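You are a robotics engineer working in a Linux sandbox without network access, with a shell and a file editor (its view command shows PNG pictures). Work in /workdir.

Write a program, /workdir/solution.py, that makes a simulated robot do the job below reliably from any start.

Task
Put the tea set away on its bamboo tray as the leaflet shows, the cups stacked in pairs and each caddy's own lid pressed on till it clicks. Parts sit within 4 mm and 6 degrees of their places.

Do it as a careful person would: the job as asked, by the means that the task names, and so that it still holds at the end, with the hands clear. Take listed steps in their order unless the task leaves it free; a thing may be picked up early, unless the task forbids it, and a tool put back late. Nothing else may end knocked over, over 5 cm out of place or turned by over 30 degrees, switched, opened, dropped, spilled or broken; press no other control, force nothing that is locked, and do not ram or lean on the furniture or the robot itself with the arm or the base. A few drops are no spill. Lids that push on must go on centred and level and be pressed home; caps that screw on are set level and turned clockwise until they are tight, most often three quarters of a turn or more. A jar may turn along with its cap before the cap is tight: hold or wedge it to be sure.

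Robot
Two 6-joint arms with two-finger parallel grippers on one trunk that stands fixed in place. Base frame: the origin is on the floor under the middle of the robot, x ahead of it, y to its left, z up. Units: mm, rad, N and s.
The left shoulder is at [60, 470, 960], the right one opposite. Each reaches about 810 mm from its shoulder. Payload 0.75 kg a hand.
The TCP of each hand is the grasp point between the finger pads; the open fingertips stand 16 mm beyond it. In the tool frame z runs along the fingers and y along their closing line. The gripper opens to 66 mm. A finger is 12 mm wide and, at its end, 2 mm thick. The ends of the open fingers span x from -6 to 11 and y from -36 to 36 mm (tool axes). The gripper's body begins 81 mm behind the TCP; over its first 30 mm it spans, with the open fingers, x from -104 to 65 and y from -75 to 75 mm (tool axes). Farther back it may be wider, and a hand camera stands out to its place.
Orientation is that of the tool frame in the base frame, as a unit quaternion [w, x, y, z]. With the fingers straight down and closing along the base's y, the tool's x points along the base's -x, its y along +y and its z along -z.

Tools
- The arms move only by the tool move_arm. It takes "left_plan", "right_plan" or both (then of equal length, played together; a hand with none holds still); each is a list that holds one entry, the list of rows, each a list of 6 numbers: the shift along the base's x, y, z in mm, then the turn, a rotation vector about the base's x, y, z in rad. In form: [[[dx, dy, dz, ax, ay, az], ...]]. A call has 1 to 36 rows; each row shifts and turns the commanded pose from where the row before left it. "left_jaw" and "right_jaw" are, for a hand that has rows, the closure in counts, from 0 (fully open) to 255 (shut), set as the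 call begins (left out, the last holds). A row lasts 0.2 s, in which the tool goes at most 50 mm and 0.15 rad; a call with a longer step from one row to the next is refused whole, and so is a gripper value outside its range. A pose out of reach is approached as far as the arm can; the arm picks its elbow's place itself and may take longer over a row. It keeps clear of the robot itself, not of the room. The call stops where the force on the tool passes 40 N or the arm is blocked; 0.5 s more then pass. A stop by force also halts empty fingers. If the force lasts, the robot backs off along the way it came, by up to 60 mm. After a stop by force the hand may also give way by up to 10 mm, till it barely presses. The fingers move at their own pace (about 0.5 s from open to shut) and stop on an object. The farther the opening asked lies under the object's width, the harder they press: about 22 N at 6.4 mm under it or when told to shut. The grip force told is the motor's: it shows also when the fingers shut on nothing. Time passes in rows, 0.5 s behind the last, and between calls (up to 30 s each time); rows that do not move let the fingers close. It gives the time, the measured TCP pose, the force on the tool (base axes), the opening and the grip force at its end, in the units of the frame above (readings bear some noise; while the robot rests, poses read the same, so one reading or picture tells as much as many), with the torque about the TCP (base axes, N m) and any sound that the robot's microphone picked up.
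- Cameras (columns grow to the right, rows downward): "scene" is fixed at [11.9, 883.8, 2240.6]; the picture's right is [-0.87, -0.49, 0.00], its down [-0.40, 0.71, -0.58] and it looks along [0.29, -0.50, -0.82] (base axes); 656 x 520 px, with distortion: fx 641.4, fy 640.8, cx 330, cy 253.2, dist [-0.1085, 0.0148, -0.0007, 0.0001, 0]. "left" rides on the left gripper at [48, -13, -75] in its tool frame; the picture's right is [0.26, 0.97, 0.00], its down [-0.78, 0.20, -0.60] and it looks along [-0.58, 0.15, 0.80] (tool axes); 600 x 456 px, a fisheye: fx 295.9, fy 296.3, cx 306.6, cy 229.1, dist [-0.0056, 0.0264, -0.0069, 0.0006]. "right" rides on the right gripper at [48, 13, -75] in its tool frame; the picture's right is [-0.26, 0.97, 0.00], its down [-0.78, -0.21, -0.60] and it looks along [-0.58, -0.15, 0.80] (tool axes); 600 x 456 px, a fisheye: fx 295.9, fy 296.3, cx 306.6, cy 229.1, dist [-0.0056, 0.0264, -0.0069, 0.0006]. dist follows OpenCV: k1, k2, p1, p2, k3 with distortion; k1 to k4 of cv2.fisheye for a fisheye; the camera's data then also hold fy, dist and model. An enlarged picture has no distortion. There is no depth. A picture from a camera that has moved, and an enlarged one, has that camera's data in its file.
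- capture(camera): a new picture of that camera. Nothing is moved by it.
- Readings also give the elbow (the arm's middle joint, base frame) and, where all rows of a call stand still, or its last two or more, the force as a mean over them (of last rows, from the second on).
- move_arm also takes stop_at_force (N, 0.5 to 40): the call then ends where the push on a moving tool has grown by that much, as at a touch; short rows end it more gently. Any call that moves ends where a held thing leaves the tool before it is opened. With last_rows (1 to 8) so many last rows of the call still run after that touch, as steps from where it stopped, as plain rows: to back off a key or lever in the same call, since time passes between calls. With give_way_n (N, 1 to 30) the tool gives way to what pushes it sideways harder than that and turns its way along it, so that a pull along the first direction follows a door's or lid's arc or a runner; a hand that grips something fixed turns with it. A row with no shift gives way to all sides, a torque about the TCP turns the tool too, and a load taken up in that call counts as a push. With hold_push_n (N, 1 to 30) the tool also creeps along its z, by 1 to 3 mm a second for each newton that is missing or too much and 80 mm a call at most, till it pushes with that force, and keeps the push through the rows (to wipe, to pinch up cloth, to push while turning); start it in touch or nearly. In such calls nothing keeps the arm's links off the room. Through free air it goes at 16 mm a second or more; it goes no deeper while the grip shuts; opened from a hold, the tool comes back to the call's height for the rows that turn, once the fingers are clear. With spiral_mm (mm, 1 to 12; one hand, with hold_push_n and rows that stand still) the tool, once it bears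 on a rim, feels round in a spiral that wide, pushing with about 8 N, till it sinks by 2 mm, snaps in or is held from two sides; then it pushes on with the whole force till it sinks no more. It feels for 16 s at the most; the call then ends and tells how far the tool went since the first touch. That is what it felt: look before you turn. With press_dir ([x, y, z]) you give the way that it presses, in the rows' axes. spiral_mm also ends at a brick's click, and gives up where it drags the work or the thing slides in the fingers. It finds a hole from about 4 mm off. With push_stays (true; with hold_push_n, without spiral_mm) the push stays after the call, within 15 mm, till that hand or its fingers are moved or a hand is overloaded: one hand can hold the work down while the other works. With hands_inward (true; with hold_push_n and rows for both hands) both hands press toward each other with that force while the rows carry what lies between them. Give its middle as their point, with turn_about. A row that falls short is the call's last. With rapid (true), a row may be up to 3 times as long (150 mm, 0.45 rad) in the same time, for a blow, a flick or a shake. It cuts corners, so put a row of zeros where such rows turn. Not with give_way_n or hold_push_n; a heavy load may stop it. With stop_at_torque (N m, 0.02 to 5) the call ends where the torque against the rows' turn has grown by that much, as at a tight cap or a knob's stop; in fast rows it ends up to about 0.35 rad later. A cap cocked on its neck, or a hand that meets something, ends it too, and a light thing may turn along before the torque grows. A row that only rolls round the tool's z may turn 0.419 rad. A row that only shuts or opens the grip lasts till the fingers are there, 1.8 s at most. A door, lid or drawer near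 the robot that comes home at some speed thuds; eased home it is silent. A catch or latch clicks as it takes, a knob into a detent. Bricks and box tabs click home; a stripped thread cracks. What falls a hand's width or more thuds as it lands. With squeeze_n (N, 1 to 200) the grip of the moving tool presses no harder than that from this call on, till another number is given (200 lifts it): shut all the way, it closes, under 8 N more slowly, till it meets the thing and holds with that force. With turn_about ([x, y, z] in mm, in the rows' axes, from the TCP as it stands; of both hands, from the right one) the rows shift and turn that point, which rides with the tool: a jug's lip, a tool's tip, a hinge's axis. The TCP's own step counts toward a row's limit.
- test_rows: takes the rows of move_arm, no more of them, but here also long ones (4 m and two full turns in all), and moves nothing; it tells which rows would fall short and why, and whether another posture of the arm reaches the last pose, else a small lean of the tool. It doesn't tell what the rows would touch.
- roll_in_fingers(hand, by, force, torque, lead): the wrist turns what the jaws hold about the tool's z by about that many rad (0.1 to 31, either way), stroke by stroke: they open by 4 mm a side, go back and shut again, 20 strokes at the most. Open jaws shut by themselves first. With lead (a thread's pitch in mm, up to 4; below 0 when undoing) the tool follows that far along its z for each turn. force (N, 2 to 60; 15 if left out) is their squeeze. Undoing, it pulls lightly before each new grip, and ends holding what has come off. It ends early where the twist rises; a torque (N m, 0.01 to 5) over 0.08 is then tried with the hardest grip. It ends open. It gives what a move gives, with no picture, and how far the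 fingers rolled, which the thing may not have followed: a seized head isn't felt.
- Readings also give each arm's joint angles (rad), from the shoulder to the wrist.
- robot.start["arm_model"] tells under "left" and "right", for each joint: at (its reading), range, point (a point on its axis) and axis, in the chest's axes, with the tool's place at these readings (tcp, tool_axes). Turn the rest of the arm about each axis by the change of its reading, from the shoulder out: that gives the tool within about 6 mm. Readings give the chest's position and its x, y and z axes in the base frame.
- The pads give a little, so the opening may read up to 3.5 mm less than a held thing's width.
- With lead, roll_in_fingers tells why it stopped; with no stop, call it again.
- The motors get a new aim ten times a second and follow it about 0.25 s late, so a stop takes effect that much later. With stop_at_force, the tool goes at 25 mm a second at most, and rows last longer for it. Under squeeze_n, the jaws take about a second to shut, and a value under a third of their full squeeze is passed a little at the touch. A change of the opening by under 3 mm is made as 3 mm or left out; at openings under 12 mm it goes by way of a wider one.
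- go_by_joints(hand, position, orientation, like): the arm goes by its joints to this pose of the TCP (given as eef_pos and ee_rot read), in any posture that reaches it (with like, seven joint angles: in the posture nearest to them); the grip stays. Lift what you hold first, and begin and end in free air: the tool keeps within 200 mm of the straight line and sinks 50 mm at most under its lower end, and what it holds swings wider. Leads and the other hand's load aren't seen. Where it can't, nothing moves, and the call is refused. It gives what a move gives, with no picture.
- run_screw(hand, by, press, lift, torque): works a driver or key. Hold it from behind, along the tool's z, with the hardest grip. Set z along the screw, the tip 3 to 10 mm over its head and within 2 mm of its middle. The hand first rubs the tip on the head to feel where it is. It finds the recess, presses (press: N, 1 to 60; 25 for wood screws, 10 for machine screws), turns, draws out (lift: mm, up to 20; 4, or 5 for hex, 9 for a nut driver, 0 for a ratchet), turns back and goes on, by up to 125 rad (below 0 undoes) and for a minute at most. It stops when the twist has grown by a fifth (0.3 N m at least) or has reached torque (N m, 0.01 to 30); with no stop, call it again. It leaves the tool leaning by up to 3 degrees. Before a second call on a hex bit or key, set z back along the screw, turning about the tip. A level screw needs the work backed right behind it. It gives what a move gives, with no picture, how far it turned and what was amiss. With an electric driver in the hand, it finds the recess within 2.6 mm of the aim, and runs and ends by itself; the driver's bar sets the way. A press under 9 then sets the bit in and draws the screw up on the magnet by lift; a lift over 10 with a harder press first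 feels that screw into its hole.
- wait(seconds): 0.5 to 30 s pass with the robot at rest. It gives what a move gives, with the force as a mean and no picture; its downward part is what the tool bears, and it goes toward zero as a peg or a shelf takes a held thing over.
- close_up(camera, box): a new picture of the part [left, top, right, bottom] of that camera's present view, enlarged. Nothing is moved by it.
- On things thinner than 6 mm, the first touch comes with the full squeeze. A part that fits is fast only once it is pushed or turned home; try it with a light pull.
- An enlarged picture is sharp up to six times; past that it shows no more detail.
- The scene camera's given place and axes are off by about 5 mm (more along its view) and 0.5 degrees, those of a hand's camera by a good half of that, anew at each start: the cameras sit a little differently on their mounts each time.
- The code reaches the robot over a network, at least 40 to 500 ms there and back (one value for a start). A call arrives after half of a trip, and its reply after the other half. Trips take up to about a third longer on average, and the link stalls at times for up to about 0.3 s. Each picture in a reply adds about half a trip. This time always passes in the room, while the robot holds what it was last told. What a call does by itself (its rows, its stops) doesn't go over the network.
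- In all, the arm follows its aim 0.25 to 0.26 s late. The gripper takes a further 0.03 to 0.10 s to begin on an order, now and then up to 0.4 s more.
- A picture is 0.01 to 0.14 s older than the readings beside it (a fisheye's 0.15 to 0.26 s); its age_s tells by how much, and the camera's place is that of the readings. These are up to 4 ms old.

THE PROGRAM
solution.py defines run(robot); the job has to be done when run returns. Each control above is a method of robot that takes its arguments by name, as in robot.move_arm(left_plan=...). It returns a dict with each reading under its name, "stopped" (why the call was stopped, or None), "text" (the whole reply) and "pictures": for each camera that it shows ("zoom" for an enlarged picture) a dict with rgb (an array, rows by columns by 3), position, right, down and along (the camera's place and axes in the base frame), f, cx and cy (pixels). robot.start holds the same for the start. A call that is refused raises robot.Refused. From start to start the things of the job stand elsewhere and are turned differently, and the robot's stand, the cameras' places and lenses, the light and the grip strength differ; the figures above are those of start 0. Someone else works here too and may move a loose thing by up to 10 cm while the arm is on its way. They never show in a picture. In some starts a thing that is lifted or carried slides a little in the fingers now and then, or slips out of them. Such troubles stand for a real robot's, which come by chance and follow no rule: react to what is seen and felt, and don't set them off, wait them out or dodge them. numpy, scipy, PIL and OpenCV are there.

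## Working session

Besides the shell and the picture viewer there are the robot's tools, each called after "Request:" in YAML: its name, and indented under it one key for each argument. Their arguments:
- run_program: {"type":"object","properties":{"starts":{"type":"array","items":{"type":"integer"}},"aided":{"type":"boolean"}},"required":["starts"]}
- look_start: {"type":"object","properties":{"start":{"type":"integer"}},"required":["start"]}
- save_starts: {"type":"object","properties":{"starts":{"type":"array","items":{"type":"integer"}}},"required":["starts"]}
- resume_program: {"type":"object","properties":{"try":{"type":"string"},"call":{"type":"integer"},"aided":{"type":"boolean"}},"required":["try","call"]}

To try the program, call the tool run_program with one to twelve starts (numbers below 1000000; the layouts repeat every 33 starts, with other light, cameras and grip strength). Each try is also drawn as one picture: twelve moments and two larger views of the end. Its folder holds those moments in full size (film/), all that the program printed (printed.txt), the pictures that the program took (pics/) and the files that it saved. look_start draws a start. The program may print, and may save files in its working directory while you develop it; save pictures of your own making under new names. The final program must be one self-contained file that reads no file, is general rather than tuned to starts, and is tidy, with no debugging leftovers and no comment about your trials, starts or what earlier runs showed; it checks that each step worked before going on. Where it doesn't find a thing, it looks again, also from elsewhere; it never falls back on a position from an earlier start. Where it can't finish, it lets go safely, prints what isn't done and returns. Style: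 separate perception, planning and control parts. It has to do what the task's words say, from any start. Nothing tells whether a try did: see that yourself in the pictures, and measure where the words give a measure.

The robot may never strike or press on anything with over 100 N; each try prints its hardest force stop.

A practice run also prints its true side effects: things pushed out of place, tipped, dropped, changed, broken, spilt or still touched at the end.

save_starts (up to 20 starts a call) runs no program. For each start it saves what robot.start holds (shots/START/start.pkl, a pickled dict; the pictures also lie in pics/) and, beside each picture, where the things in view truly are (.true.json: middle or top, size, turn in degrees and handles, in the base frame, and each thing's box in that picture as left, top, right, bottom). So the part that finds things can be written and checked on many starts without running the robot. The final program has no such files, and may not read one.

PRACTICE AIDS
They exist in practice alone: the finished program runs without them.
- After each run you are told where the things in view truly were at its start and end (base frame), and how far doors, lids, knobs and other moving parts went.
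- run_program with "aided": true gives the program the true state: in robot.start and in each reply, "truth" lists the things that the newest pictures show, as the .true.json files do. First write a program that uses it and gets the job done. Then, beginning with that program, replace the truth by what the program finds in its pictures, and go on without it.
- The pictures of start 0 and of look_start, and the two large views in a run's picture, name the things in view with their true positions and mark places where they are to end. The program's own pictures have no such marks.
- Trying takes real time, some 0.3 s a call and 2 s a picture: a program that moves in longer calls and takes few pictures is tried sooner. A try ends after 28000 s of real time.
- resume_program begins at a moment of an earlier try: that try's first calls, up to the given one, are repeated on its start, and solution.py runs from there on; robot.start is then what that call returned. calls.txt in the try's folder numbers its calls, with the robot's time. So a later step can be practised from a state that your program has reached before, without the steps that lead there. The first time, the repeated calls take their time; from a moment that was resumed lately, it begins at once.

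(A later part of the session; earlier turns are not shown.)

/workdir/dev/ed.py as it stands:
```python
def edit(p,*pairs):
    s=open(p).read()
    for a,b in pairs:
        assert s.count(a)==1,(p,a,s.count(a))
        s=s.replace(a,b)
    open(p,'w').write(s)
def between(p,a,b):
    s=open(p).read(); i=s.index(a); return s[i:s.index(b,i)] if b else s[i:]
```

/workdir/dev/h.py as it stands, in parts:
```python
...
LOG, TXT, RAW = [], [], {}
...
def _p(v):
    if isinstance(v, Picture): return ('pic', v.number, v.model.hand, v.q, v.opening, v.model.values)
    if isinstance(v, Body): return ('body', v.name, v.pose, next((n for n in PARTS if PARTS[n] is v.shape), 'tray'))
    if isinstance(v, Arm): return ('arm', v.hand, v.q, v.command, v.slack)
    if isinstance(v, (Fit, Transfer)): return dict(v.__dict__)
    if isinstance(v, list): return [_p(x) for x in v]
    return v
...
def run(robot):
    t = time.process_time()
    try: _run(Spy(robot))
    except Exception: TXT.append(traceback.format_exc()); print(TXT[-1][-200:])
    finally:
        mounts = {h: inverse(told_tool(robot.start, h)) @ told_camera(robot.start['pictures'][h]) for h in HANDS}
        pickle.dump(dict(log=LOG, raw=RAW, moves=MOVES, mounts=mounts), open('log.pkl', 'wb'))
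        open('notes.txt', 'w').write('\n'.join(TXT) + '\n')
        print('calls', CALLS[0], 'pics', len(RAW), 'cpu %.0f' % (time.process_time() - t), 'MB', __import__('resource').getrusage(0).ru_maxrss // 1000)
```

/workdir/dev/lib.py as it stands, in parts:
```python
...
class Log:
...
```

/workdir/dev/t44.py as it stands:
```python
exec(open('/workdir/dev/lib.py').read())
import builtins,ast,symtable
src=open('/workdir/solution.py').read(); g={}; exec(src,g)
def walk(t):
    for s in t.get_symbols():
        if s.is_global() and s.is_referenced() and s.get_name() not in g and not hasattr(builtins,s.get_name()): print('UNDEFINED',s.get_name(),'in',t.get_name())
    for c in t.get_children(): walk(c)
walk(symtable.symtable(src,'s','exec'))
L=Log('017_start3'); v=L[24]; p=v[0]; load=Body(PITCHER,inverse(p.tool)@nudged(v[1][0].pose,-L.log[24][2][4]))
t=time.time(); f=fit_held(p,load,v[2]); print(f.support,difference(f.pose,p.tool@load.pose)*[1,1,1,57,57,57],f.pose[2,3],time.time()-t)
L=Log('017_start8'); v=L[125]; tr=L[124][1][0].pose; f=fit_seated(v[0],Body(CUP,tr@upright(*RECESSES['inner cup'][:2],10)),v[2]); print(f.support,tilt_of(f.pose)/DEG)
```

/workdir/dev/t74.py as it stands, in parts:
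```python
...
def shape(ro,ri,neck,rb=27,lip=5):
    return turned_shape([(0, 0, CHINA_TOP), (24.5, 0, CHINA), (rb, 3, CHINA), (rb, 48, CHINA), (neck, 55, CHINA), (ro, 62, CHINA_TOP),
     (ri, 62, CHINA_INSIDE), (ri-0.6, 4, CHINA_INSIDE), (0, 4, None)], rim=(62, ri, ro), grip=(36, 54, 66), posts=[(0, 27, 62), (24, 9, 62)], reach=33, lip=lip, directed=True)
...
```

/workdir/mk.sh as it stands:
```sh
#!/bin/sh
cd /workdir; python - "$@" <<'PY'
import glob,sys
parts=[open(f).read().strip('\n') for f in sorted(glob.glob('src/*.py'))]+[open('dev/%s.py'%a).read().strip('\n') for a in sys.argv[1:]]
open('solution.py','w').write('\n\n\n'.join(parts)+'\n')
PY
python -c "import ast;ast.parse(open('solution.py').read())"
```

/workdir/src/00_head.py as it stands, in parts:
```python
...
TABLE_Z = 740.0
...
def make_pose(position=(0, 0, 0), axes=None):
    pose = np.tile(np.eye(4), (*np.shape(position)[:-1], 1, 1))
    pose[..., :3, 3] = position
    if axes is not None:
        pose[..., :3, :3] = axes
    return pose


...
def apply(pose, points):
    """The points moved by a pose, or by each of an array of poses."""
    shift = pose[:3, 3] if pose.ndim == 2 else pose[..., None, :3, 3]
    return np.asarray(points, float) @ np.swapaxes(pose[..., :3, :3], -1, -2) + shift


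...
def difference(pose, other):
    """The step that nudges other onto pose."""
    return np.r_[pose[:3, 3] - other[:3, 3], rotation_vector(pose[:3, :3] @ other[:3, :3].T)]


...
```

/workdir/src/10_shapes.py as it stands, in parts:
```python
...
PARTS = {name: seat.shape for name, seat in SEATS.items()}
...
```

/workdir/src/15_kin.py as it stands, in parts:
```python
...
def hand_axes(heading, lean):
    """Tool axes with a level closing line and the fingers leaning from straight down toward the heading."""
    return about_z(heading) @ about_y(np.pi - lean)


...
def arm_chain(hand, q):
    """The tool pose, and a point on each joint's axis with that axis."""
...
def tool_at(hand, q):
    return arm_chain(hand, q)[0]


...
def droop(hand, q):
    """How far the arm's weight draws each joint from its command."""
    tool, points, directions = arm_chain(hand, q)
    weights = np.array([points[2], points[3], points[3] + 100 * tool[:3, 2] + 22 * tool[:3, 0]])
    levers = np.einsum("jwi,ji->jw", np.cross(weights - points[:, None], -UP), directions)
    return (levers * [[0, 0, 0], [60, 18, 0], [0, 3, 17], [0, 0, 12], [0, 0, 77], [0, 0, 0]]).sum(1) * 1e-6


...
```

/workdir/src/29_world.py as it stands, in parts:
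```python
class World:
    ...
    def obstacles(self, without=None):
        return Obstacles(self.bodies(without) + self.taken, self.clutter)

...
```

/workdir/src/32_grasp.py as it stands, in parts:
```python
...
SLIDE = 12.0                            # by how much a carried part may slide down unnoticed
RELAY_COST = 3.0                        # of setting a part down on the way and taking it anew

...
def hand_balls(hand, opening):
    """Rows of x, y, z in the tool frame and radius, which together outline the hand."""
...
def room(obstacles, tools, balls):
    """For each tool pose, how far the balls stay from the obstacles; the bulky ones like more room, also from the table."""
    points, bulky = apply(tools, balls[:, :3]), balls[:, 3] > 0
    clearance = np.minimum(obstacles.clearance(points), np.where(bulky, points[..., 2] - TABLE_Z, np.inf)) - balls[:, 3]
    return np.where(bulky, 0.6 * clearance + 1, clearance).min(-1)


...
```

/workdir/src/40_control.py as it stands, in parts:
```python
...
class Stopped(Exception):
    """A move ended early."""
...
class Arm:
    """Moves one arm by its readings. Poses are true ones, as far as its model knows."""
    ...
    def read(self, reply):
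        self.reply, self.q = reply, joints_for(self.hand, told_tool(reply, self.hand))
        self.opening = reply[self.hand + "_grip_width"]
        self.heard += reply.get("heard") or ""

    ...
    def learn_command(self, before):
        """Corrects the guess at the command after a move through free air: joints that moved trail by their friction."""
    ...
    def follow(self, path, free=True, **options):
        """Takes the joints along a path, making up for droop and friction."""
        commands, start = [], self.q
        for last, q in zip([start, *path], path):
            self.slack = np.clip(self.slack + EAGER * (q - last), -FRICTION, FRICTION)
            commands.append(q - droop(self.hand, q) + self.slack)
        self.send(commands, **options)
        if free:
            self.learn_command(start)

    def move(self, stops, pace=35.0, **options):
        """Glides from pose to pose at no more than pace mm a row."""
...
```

```bash
cd /workdir && python - <<'E'
s=open('dev/h.py').read()
s=s.replace("return dict(v.__dict__)","return {a: b for a, b in v.__dict__.items() if a != 'shape'}")
s=s.replace("""        pickle.dump(dict(log=LOG, raw=RAW, moves=MOVES, mounts=mounts), open('log.pkl', 'wb'))
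        open('notes.txt', 'w').write('\\n'.join(TXT) + '\\n')
""","""        open('notes.txt', 'w').write('\\n'.join(TXT) + '\\n')
        pickle.dump(dict(log=LOG, raw=RAW, moves=MOVES, mounts=mounts), open('log.pkl', 'wb'))
""")
s=s.replace("next((n for n in PARTS if PARTS[n] is v.shape), 'tray')","next((n for n in PARTS if PARTS[n].solids is v.shape.solids), 'tray')")
open('dev/h.py','w').write(s)
E
tail -28 runs/025_start111/notes.txt | cut -c1-200 | grep -v "^ "; cat src/15_kin.py; ls runs/025_start110 runs/025_start110/pics | head; tail -3 runs/025_start110/calls.txt | cut -c1-200
```

```text
<run_path>.Stopped: stopped in row 1 (right hand): the arm was blocked (hand on the robot's body); the commanded pose is now the measured one

# -------------------------------------------------------------------- arms
# Joints are counted the same way on both arms: waist, shoulder, elbow, forearm roll, wrist pitch, wrist roll.

HANDS = ("left", "right")
SHOULDER = {"left": np.array([60.0, 470.0, 960.0]), "right": np.array([60.0, -470.0, 960.0])}
UPPER_ARM, UPPER_ARM_BEND, FOREARM, WRIST = 305.8, 0.196, 300.0, 199.7
WIDEST = 66.0   # opening of the fingers


def about(axis, angle):
    """Rotations about the axis with this index, by one angle or an array of them."""
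    first, second = (axis + 1) % 3, (axis + 2) % 3
    matrix = np.zeros((*np.shape(angle), 3, 3))
    matrix[..., axis, axis] = 1
    matrix[..., first, first] = matrix[..., second, second] = np.cos(angle)
    matrix[..., second, first], matrix[..., first, second] = np.sin(angle), -np.sin(angle)
    return matrix


def about_y(angle):
    return about(1, angle)


def about_z(angle):
    return about(2, angle)


def hand_axes(heading, lean):
    """Tool axes with a level closing line and the fingers leaning from straight down toward the heading."""
    return about_z(heading) @ about_y(np.pi - lean)


def heading_of(tool):
    return np.arctan2(-tool[..., 0, 1], tool[..., 1, 1])


def lean_of(tool):
    return np.arctan2(-tool[..., 2, 0], -tool[..., 2, 2])


def arm_chain(hand, q):
    """The tool pose, and a point on each joint's axis with that axis."""
    waist = about_z(q[0])
    elbow = SHOULDER[hand] + UPPER_ARM * (waist @ about_y(q[1] + UPPER_ARM_BEND))[:, 2]
    forearm = waist @ about_y(q[1] + q[2]) @ about_z(q[3])
    wrist = elbow + FOREARM * forearm[:, 2]
    axes = forearm @ about_y(q[4]) @ about_z(q[5])
    points = np.array([SHOULDER[hand], SHOULDER[hand], elbow, wrist, wrist, wrist])
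    directions = np.array([UP, waist[:, 1], waist[:, 1], forearm[:, 2], forearm[:, 1], axes[:, 2]])
    return make_pose(wrist + WRIST * axes[:, 2], axes), points, directions


def tool_at(hand, q):
    return arm_chain(hand, q)[0]


def joint_motions(hand, q, point):
    """The pose step at a point on the tool for a unit turn of each joint: 6 by 6."""
    _, points, directions = arm_chain(hand, q)
    return np.c_[np.cross(directions, point - points), directions].T


def droop(hand, q):
    """How far the arm's weight draws each joint from its command."""
    tool, points, directions = arm_chain(hand, q)
    weights = np.array([points[2], points[3], points[3] + 100 * tool[:3, 2] + 22 * tool[:3, 0]])
    levers = np.einsum("jwi,ji->jw", np.cross(weights - points[:, None], -UP), directions)
    return (levers * [[0, 0, 0], [60, 18, 0], [0, 3, 17], [0, 0, 12], [0, 0, 77], [0, 0, 0]]).sum(1) * 1e-6


def joints_for(hand, tool):
    """Joints, elbow up, that give a tool pose or an array of them; out of reach they stretch toward it."""
    x, y, z = np.moveaxis(tool[..., :3, 3] - WRIST * tool[..., :3, 2] - SHOULDER[hand], -1, 0)
    span = np.minimum(np.sqrt(x * x + y * y + z * z), UPPER_ARM + FOREARM - 1e-3)
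    at_shoulder = np.arccos(np.clip((UPPER_ARM ** 2 + span ** 2 - FOREARM ** 2) / (2 * UPPER_ARM * span), -1, 1))
    at_elbow = np.arccos(np.clip((span ** 2 - UPPER_ARM ** 2 - FOREARM ** 2) / (2 * UPPER_ARM * FOREARM), -1, 1))
    waist, shoulder = np.arctan2(y, x), np.arctan2(np.hypot(x, y), z) - at_shoulder - UPPER_ARM_BEND
    elbow = at_elbow + UPPER_ARM_BEND
    rest = about_y(-shoulder - elbow) @ about_z(-waist) @ tool[..., :3, :3]
    return np.stack([waist, shoulder, elbow, np.arctan2(rest[..., 1, 2], rest[..., 0, 2]),
                     np.arccos(np.clip(rest[..., 2, 2], -1, 1)), np.arctan2(rest[..., 2, 1], -rest[..., 2, 0])], -1)


class ArmModel:
    """How an arm truly stands at given joint readings.

    Its values are the joints' offsets, the shift and tilt of its stand, and those of the camera on its mount.
    """
    SPREAD = np.repeat([0.05, 0.05, 6.0, 0.007, 3.5, 0.006], 3)

    def __init__(self, hand, mount):
        self.hand, self.told_mount = hand, mount
        self.set(np.zeros(18))

    def set(self, values):
        self.values, self.offsets = values, values[:6]
        self.stand = nudged(make_pose(SHOULDER[self.hand]), values[6:12]) @ make_pose(-SHOULDER[self.hand])
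        self.mount = nudged(self.told_mount, values[12:])

    def tool(self, q):
        return self.stand @ tool_at(self.hand, q + self.offsets)

    def camera(self, q):
        return self.tool(q) @ self.mount

    def joints(self, tool):
        return joints_for(self.hand, inverse(self.stand) @ tool) - self.offsets

    def leeway(self, tool):
        """By how much the joints keep clear of their stops, of full stretch and of a straight wrist; negative if not."""
        q = self.joints(tool)
        low = [-2.0, -1.5, UPPER_ARM_BEND + max(0.22, 0.2 - self.offsets[2]), -1.7, 0.14, -2.85]
        return (np.minimum(q - low, [2.0, 1.205, 2.8, 1.7, 2.1, 2.85] - q) * [1, 1.5, 0.5, 1, 0.5, 1]).min(-1)

    def camera_gradient(self, q):
        """How the camera's pose changes with the values: 6 by 18."""
        tool = self.tool(q)
        eye = apply(tool, self.mount[:3, 3])
        return np.hstack([joint_motions(self.hand, q + self.offsets, eye), carried(eye - SHOULDER[self.hand]),
                          np.kron(np.eye(2), tool[:3, :3])])
runs/025_start110:
calls.txt
film
film.png
log.pkl
pics
printed.txt
solution.py

runs/025_start110/pics:
1293 3768.4 s move_arm
1294 3770.5 s move_arm
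1295 3775.7 s move_arm
```

View /workdir/runs/025_start111/film.png

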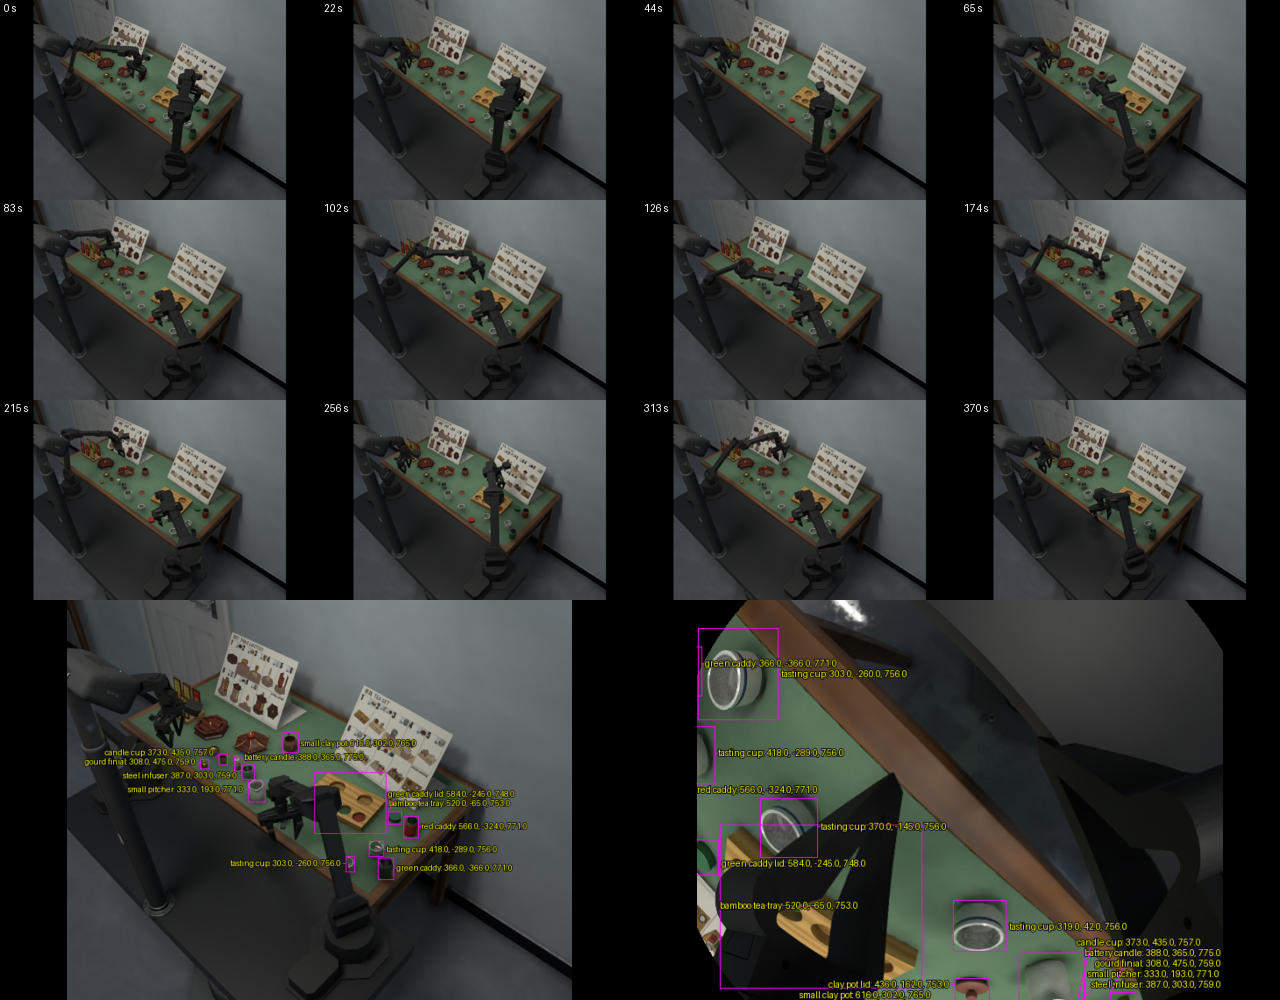

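```bash
cd /workdir && grep -v "^ " runs/025_start111/notes.txt | tail -14 | cut -c1-170; cat > dev/t79.py <<'E'
exec(open('/workdir/dev/lib.py').read())
np.set_printoptions(precision=2,suppress=True,linewidth=200)
L=Log('025_start111')
def gap(hand,q):
    tool,pts,_=arm_chain(hand,q); b=hand_balls(hand,66); b=b[(b[:,2]>-130)]; p=apply(tool,b[:,:3])
    a,c=pts[2],pts[3]; t=np.clip((p-a)@(c-a)/300**2,0,1); d=np.linalg.norm(p-a-t[:,None]*(c-a),axis=1)-b[:,3]; return d.min()
for m in L.moves[-5:]:
    print(m[0],m[1],'from',m[2],'last cmd',m[4][-1],'to',m[5],'open',m[7],m[9],'gap %.0f'%gap(m[1],m[5]),tool_at(m[1],m[5])[:3,3])
allq=[]
for d in sorted(glob.glob('/workdir/runs/02[134]_start*/log.pkl')):
    M=pickle.load(open(d,'rb'))['moves']
    g=[(gap(m[1],q),q[4],q[5]) for m in M for q in [*m[4][::4],m[5]]]
    g=np.array(g); print(d.split('/')[-2],g[g[:,0].argmin()],g[:,1].max())
E
python dev/t79.py
```

```text
7 #73 dev topple pot [592. 273. 779.] 70.0
8 #112 align [(np.float64(0.85), 494), (np.float64(0.95), 523), (np.float64(0.96), 296), (np.float64(0.93), 583), (np.float64(0.91), 532), (np.float64(0.91), 592)]
9 #119 stray [616. 300. 765.] [616. 299. 764.] [-0.   -0.01  1.  ] 428.0 0.8
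10 #119 stock 
11 #122 locate sup 0.76 n 151 [0.6 0.9 -1.5 | 0.0 0.0 0.0] 0
12 #125 locate sup 0.86 n 198 [-0.3 -0.1 0.8 | 0.0 0.0 0.0] 0
13 #127 grasp [-0.2 -0.2 0.1 | 0.1 -0.1 0.1]
14 #128 closed 43.8 33.3
15 #130 in hand sup 0.83 n 201 [0.5 0.2 1.2 | -0.0 0.2 0.0]
16 #134 reply {'heard': 'thud'} 369.6
17 #135 reply {'stopped': "stopped in row 1 (right hand): the arm was blocked (hand on the robot's body); the commanded pose is now the measured one"} 370.4
Traceback (most recent call last):
<run_path>.Stopped: stopped in row 1 (right hand): the arm was blocked (hand on the robot's body); the commanded pose is now the measured one

129 right from [ 1.12  0.57  1.88 -0.48  0.54  1.49] last cmd [ 1.12  0.47  1.87 -0.43  0.6   1.43] to [ 1.12  0.51  1.87 -0.44  0.6   1.45] open None 43.8 gap 85 [294.6 -90.2 785.2]
132 right from [ 1.12  0.51  1.88 -0.43  0.6   1.45] last cmd [ 1.2   0.9   1.21 -0.97  1.57 -0.85] to [1.16 0.52 1.63 0.12 1.2  0.19] open None 43.8 gap 85 [205.5 -85.2 832.6]
133 right from [1.16 0.52 1.63 0.12 1.2  0.19] last cmd [ 1.21  0.99  1.19 -0.97  1.54 -0.8 ] to [1.16 0.52 1.63 0.12 1.2  0.19] open None 43.8 gap 85 [205.6 -85.1 832.6]
134 right from [1.16 0.52 1.63 0.12 1.2  0.19] last cmd [ 1.16  0.76  1.51 -0.64  1.22 -0.41] to [1.15 0.52 1.63 0.11 1.2  0.19] open 57.8 57.5 gap 85 [208.  -85.8 832.6]
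135 right from [1.15 0.52 1.63 0.11 1.2  0.19] last cmd [1.16 0.38 1.54 0.11 1.39 0.19] to [1.15 0.52 1.63 0.11 1.2  0.19] open None 57.5 gap 85 [208.1 -85.8 832.6]
021_start122 [82.1   1.66  1.71] 1.6581422514753785
021_start123 [80.65  1.77 -0.75] 1.7717536093164818
021_start124 [62.56  1.74  2.31] 1.8642715528702096
021_start125 [74.54  1.52 -2.24] 1.7328291640872533
021_start126 [74.92  1.53  2.22] 1.8102799980281399
021_start127 [61.77  1.95 -2.06] 1.947579095171097
021_start128 [81.73  1.61 -1.79] 1.745280439344149
021_start129 [59.36  1.83 -2.26] 1.8303599298247415
021_start130 [72.91  1.73  2.  ] 1.8144463642442523
021_start131 [77.37  1.66 -1.94] 1.6850705510203703
021_start132 [76.09  1.76 -1.87] 1.7580090651774096
023_start137 [44.88  1.86 -2.6 ] 1.8575150404553076
023_start139 [77.57  1.45 -2.23] 1.766222760002099
023_start140 [69.55  1.9   0.14] 1.9020735027399553
023_start142 [65.61  1.95 -0.37] 1.946201620191396
023_start145 [81.15  1.7  -1.71] 1.7369989571348814
023_start164 [84.77  1.56 -1.61] 1.6320477044753785
024_start100 [63.3   1.97  1.49] 1.9706090822102342
024_start101 [76.22  1.85  1.23] 1.8462891702370778
024_start102 [59.39  1.77 -2.36] 1.7661754626980604
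024_start103 [80.96  1.69  1.74] 1.7439048084490987
024_start104 [46.32  1.84 -2.6 ] 1.8413369815058338
024_start105 [61.59  1.68  2.44] 1.8418853555799433
```

```bash
cd /workdir && cat > dev/t79.py <<'E'
exec(open('/workdir/dev/lib.py').read())
np.set_printoptions(precision=1,suppress=True,linewidth=200)
L=Log('025_start111')
def near(hand,q):
    b=hand_balls(hand,66); p=apply(tool_at(hand,q),b[:,:3]); d=np.hypot(p[:,0],p[:,1])-b[:,3]; return d.min(),*p[d.argmin()]
m=L.moves[-2]; print(np.array(near(m[1],m[5])),tool_at(m[1],m[5])[:3,:3].round(2).tolist())
m=L.moves[-4]
for q in m[4][::3]: print(np.array(near(m[1],q)),tool_at(m[1],q)[:3,3])
for d in sorted(glob.glob('/workdir/runs/02[134]_start*/log.pkl')):
    M=pickle.load(open(d,'rb'))['moves']
    g=np.array([near(m[1],q) for m in M for q in [*m[4][::3],m[5]]])
    short=np.array([np.linalg.norm(tool_at(m[1],m[4][-1]+droop(m[1],m[4][-1]))[:3,3]-tool_at(m[1],m[5])[:3,3]) for m in M if len(m[4])>4])
    print(d.split('/')[-2],g[g[:,0].argmin()],'short',np.sort(short)[-3:])
E
python dev/t79.py
cat > dev/x12.py <<'E'
def run(robot):
    out = []
    arm = Arm(robot, "right")
    arm.move([make_pose((400, -150, 950), hand_axes(0.7, 0.2))], 45)
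    for z in (800, 900, 1000):
        for y in (-330, -200, -100, 0):
            for heading, lean in ((1.2, 0.3), (2.2, 0.8)):
                start = make_pose((330, y, z), hand_axes(heading, lean))
                rows = [difference(start, tool_at("right", arm.command)).tolist()] + [[-15, 0, 0, 0, 0, 0]] * 20
                try: r = robot.test_rows(right_plan=[rows]); out.append("%s %s %s %s: %s" % (z, y, heading, lean, r["text"][:400].replace("\n", " ")))
                except robot.Refused as e: out.append(str(e))
    open("out.txt", "w").write("\n".join(out))
E
./mk.sh x12
```

```text
[157.  164.7 -41.9 925.5] [[-0.59, -0.79, -0.18], [-0.78, 0.61, -0.14], [0.22, 0.05, -0.97]]
[ 214.2  233.7 -105.  1002.4] [296.  -82.8 813.7]
[ 213.1  232.  -106.  1072.2] [292.5 -81.7 883.1]
[212.1 211.  -78.5 945.6] [284.7 -78.3 866.2]
[199.2 198.2 -75.8 928.8] [264.5 -67.2 857.4]
[181.8 194.1 -16.7 940.3] [235.  -61.7 847. ]
[156.5 166.7 -30.5 933.2] [209.  -73.2 839.3]
[154.  156.7 -58.  928.5] [ 205.9 -100.7  838.1]
[171.8 172.  -67.6 916.5] [ 233.  -126.6  844.6]
[ 202.7  244.6   -5.6 1006. ] [ 281.5 -134.3  857.4]
[204.4 246.3   9.1 998.1] [ 331.  -121.2  872.2]
[206.2 247.4  19.4 992.5] [ 365.7 -100.9  885.1]
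[207.2 248.   24.2 989.9] [381.3 -88.2 892. ]
[209.1 250.   23.8 954.9] [383.3 -89.6 858. ]
021_start122 [ 174.3  165.8   87.2 1034.8] short [15.6 16.2 16.6]
021_start123 [ 206.3  187.7 -113.4 1079.5] short [16.2 17.3 18. ]
021_start124 [ 189.2  178.4   95.1 1030.9] short [15.8 16.5 16.7]
021_start125 [ 206.9  196.7  -98.3 1080.4] short [17.2 17.5 19.1]
021_start126 [ 212.4  248.3   55.4 1090.5] short [15.  15.9 16.5]
021_start127 [ 214.2  206.5   94.6 1029.1] short [15.9 16.3 17.4]
021_start128 [ 197.6  231.3  -62.5 1120.5] short [14.8 14.8 15.9]
021_start129 [ 202.5  234.4  -69.8 1085.1] short [15.7 17.  21.9]
021_start130 [ 201.3  209.3  -45.9 1020.5] short [16.  17.3 21.7]
021_start131 [ 184.4  222.6  -41.1 1023.8] short [11.7 12.3 13.2]
021_start132 [ 175.   216.9   -5.6 1053.1] short [15.7 16.3 17.1]
023_start137 [ 167.6  208.9   17.3 1085.2] short [15.8 16.3 16.4]
023_start139 [ 231.2  239.6  -46.8 1130.2] short [16.2 17.1 17.8]
023_start140 [ 175.7  214.2  -38.7 1068.9] short [15.6 16.  18.9]
023_start142 [ 165.6  207.   -16.  1095.3] short [15.7 16.7 22.3]
023_start145 [ 220.6  221.4   74.2 1166.5] short [16.3 16.4 16.5]
023_start164 [191.6 232.7 -20.6 953.7] short [18.  18.1 18.7]
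024_start100 [ 176.1  179.5  -59.3 1017.1] short [15.6 20.9 21.7]
024_start101 [ 119.2  139.2  -81.2 1062. ] short [13.4 13.4 14. ]
024_start102 [ 214.4  242.9   82.1 1065.2] short [ 11.2  13.8 189.4]
024_start103 [ 170.3  165.3   79.2 1022. ] short [16.1 16.8 17.4]
024_start104 [ 176.2  217.3   19.6 1082.8] short [15.2 15.2 17.5]
024_start105 [ 182.3  221.2   37.2 1062.5] short [15.7 15.8 17.2]
```

Request:
run_program:
  starts: [111]
  aided: true

```text
start 111: the program ran to its end; ended at 5 s after 25 calls; force stops 0; side effects: none; picture: runs/026_start111/film.png
truly, at the start (base frame, mm): bamboo tea tray middle [520.0, -65.0, 753.0], turned -84.0 degrees; small clay pot middle [568.0, 287.0, 765.0], turned 155.0 degrees; steel infuser middle [387.0, 303.0, 759.0], turned 124.0 degrees; clay pot lid middle [436.0, 162.0, 753.0], turned 7.0 degrees; small pitcher middle [333.0, 193.0, 771.0], turned 53.0 degrees; tasting cup middle [319.0, 42.0, 756.0], turned -93.0 degrees; tasting cup middle [370.0, -145.0, 756.0], turned 0.0 degrees; tasting cup middle [303.0, -260.0, 756.0], turned 63.0 degrees; tasting cup middle [418.0, -289.0, 756.0], turned -136.0 degrees; green caddy middle [366.0, -366.0, 771.0], turned -171.0 degrees; red caddy middle [566.0, -324.0, 771.0], turned -35.0 degrees; green caddy lid middle [584.0, -245.0, 748.0], turned -177.0 degrees; red caddy lid middle [292.0, -81.0, 748.0], turned -85.0 degrees; battery candle middle [388.0, 365.0, 775.0], turned -90.0 degrees; candle cup middle [373.0, 435.0, 757.0], turned -90.0 degrees
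truly, at the end (base frame, mm): bamboo tea tray middle [520.0, -65.0, 753.0], turned -84.0 degrees; small clay pot middle [568.0, 287.0, 765.0], turned 155.0 degrees; steel infuser middle [387.0, 303.0, 759.0], turned 124.0 degrees; clay pot lid middle [436.0, 162.0, 753.0], turned 7.0 degrees; small pitcher middle [333.0, 193.0, 771.0], turned 53.0 degrees; tasting cup middle [319.0, 42.0, 756.0], turned -93.0 degrees; tasting cup middle [370.0, -145.0, 756.0], turned 0.0 degrees; tasting cup middle [303.0, -260.0, 756.0], turned 63.0 degrees; tasting cup middle [418.0, -289.0, 756.0], turned -136.0 degrees; green caddy middle [366.0, -366.0, 771.0], turned -171.0 degrees; red caddy middle [566.0, -324.0, 771.0], turned -35.0 degrees; green caddy lid middle [584.0, -245.0, 748.0], turned -177.0 degrees; red caddy lid middle [292.0, -81.0, 748.0], turned -85.0 degrees; battery candle middle [388.0, 365.0, 775.0], turned -90.0 degrees; leaflet middle [778.0, -76.0, 873.0], turned -96.0 degrees; candle cup middle [373.0, 435.0, 757.0], turned -90.0 degrees
```

```bash
cd /workdir && cut -c1-330 runs/026_start111/out.txt | head -12; cat > dev/t79.py <<'E'
exec(open('/workdir/dev/lib.py').read())
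np.set_printoptions(precision=2,suppress=True,linewidth=200)
L=Log('024_start102')
for m in L.moves:
    s=np.linalg.norm(tool_at(m[1],m[4][-1]+droop(m[1],m[4][-1]))[:3,3]-tool_at(m[1],m[5])[:3,3])
    if s>25: print(m[0],m[1],len(m[4]),s,m[2],m[4][-1],m[5])
E
python dev/t79.py
```

```text
800 -330 1.2 0.3: right hand would fall short: row 8, 9, 10, 11, 12, 13, 14, 15, 16, 17, 18, 19, 20, 21 (row 8: the arm would meet the robot's body; short by 17.0 mm and 0.0 rad; no clear posture reaches the last pose from here)
800 -330 2.2 0.8: right hand would fall short: row 9, 10, 11, 12, 13, 14, 15, 16, 17, 18, 19, 20, 21 (row 9: the arm would meet the robot's body; short by 6.0 mm and 0.0 rad; no clear posture reaches the last pose from here)
800 -200 1.2 0.3: right hand would fall short: row 8, 9, 10, 11, 12, 13, 14, 15, 16, 17, 18, 19, 20, 21 (row 8: the arm would meet the robot's body; short by 17.0 mm and 0.0 rad; no clear posture reaches the last pose from here)
800 -200 2.2 0.8: right hand would fall short: row 9, 10, 11, 12, 13, 14, 15, 16, 17, 18, 19, 20, 21 (row 9: the arm would meet the robot's body; short by 6.0 mm and 0.0 rad; no clear posture reaches the last pose from here)
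800 -100 1.2 0.3: right hand would fall short: row 8, 9, 10, 11, 12, 13, 14, 15, 16, 17, 18, 19, 20, 21 (row 8: the arm would meet the robot's body; short by 17.0 mm and 0.0 rad; no clear posture reaches the last pose from here)
800 -100 2.2 0.8: right hand would fall short: row 9, 10, 11, 12, 13, 14, 15, 16, 17, 18, 19, 20, 21 (row 9: the arm would meet the robot's body; short by 6.0 mm and 0.0 rad; no clear posture reaches the last pose from here)
800 0 1.2 0.3: right hand would fall short: row 8, 9, 10, 11, 12, 13, 14, 15, 16, 17, 18, 19, 20, 21 (row 8: the arm would meet the robot's body; short by 17.0 mm and 0.0 rad; no clear posture reaches the last pose from here)
800 0 2.2 0.8: right hand would fall short: row 9, 10, 11, 12, 13, 14, 15, 16, 17, 18, 19, 20, 21 (row 9: the arm would meet the robot's body; short by 6.0 mm and 0.0 rad; no clear posture reaches the last pose from here)
900 -330 1.2 0.3: every row is in reach
900 -330 2.2 0.8: right hand would fall short: row 16, 17, 18, 19, 20, 21 (row 16: the arm would meet the robot's body; short by 16.0 mm and 0.0 rad; no clear posture reaches the last pose from here; it does with the tool turned by [-0.419, -0.314, 0.0] rad about the base axes)
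900 -200 1.2 0.3: every row is in reach
900 -200 2.2 0.8: every row is in reach
70 left 47 189.42064368321465 [-0.66  0.89  1.09  0.32  1.51 -2.45] [-0.6   1.02  0.7  -0.22  1.06  0.57] [-0.66  0.79  1.04  0.33  1.64 -2.4 ]
```

```bash
cd /workdir && sed 's/, [0-9, ]* (/ (/' runs/026_start111/out.txt | cut -c1-150 | tail -n +13; cat > dev/t79.py <<'E'
exec(open('/workdir/dev/lib.py').read())
np.set_printoptions(precision=0,suppress=True,linewidth=200)
b=hand_balls('right',66)
def show(tool):
    p=apply(tool,b[:,:3]); k=(p[:,0]-b[:,3]).argmin(); lo=(p[:,2]-b[:,3]).argmin(); return 'tcp',tool[:3,3],'min x',p[k]-[b[k,3],0,0],'lowest',p[lo]
print(*show(make_pose((330-7*15+17,-100,800),hand_axes(1.2,.3))))
print(*show(make_pose((330-8*15+6,-100,800),hand_axes(2.2,.8))))
print(*show(make_pose((330-15*15+16,-330,900),hand_axes(2.2,.8))))
L=Log('025_start111'); print(*show(tool_at('right',L.moves[-2][5])))
for d in sorted(glob.glob('/workdir/runs/02[134]_start*/log.pkl')):
    M=pickle.load(open(d,'rb'))['moves']
    g=np.array([tool_at(m[1],q+droop(m[1],q))[:3,3] for m in M for q in m[4]]); lo=g[g[:,2]<870]; print(d.split('/')[-2][-3:],lo[lo[:,0].argmin()],g[g[:,0].argmin()],end='; ')
E
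python dev/t79.py
```

```text
900 -100 1.2 0.3: every row is in reach
900 -100 2.2 0.8: every row is in reach
900 0 1.2 0.3: every row is in reach
900 0 2.2 0.8: every row is in reach
1000 -330 1.2 0.3: every row is in reach
1000 -330 2.2 0.8: every row is in reach
1000 -200 1.2 0.3: every row is in reach
1000 -200 2.2 0.8: every row is in reach
1000 -100 1.2 0.3: every row is in reach
1000 -100 2.2 0.8: every row is in reach
1000 0 1.2 0.3: right hand would fall short: row 1 (row 1: the arm would meet the other arm; short by 28.0 mm and 0.087 rad; another posture of the ar
1000 0 2.2 0.8: every row is in reach
tcp [ 242. -100.  800.] min x [ 154. -111.  881.] lowest [210. -91. 782.]
tcp [ 216. -100.  800.] min x [ 177. -145.  843.] lowest [ 186. -115.  783.]
tcp [ 121. -330.  900.] min x [  82. -375.  943.] lowest [  91. -345.  883.]
tcp [208. -86. 833.] min x [152. -42. 925.] lowest [ 234. -107.  815.]
122 [286.  17. 859.] [ 144.  337. 1050.]; 123 [ 317. -109.  771.] [ 144.  337. 1050.]; 124 [297. 147. 788.] [ 144.  337. 1050.]; 125 [ 326. -207.  866.] [ 144.  337. 1050.]; 126 [ 291. -155.  819.] [ 144.  337. 1050.]; 127 [315. -57. 860.] [ 144.  337. 1050.]; 128 [292. 258. 769.] [ 144.  337. 1050.]; 129 [ 289. -277.  793.] [ 144.  337. 1050.]; 130 [ 283. -272.  850.] [ 144.  337. 1050.]; 131 [300.  34. 846.] [ 144.  337. 1050.]; 132 [ 307. -139.  858.] [ 144. -337. 1050.]; 137 [273.  38. 789.] [ 144. -337. 1050.]; 139 [325.  77. 766.] [ 144.  337. 1050.]; 140 [ 291. -251.  870.] [ 144. -337. 1050.]; 142 [287. -42. 865.] [ 144. -337. 1050.]; 145 [ 274. -168.  862.] [ 144.  337. 1050.]; 164 [309. 140. 815.] [ 144. -337. 1050.]; 100 [272.  80. 870.] [ 144. -337. 1050.]; 101 [ 225. -159.  834.] [ 144. -337. 1050.]; 102 [366. 201. 868.] [ 144.  337. 1050.]; 103 [284.  -5.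 868.] [ 144.  337. 1050.]; 104 [275.  36. 791.] [ 144. -337. 1050.]; 105 [ 314. -312.  796.] [ 144.  337. 1050.]; 
```

```bash
cd /workdir && cat > /tmp/e.py <<'E'
exec(open('/workdir/dev/ed.py').read())
edit('src/32_grasp.py',
('''RELAY_COST = 3.0 ''','''STAND_FRONT, STAND_TOP = 195.0, 860.0   # the robot keeps its hands out of its own stand
RELAY_COST = 3.0 '''),
('''    clearance = np.minimum(obstacles.clearance(points), np.where(bulky, points[..., 2] - TABLE_Z, np.inf)) - balls[:, 3]
''','''    stand = np.maximum(points[..., 0] - STAND_FRONT, points[..., 2] - STAND_TOP)
    table = np.where(bulky, points[..., 2] - TABLE_Z, np.inf)
    clearance = np.min([obstacles.clearance(points), stand, table], 0) - balls[:, 3]
'''))
edit('src/40_control.py',
('''        if free:
            self.learn_command(start)
''','''        if np.linalg.norm(difference(self.model.tool(path[-1]), self.tool)[:3]) > 35:
            raise Stopped(f"the {self.hand} hand fell short of its aim")
        if free:
            self.learn_command(start)
'''))
E
python /tmp/e.py; ./mk.sh h && python dev/t44.py 2>&1 | grep -v "in top" | head -3; rm -rf bak/src_027; cp -r src bak/src_027
```

```text
0.5372235495819614 [  0.32  -0.1  -24.77   0.81   0.79   2.  ] 744.3977614427168 0.43873047828674316
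0.774590118819244 10.178647399127877
```

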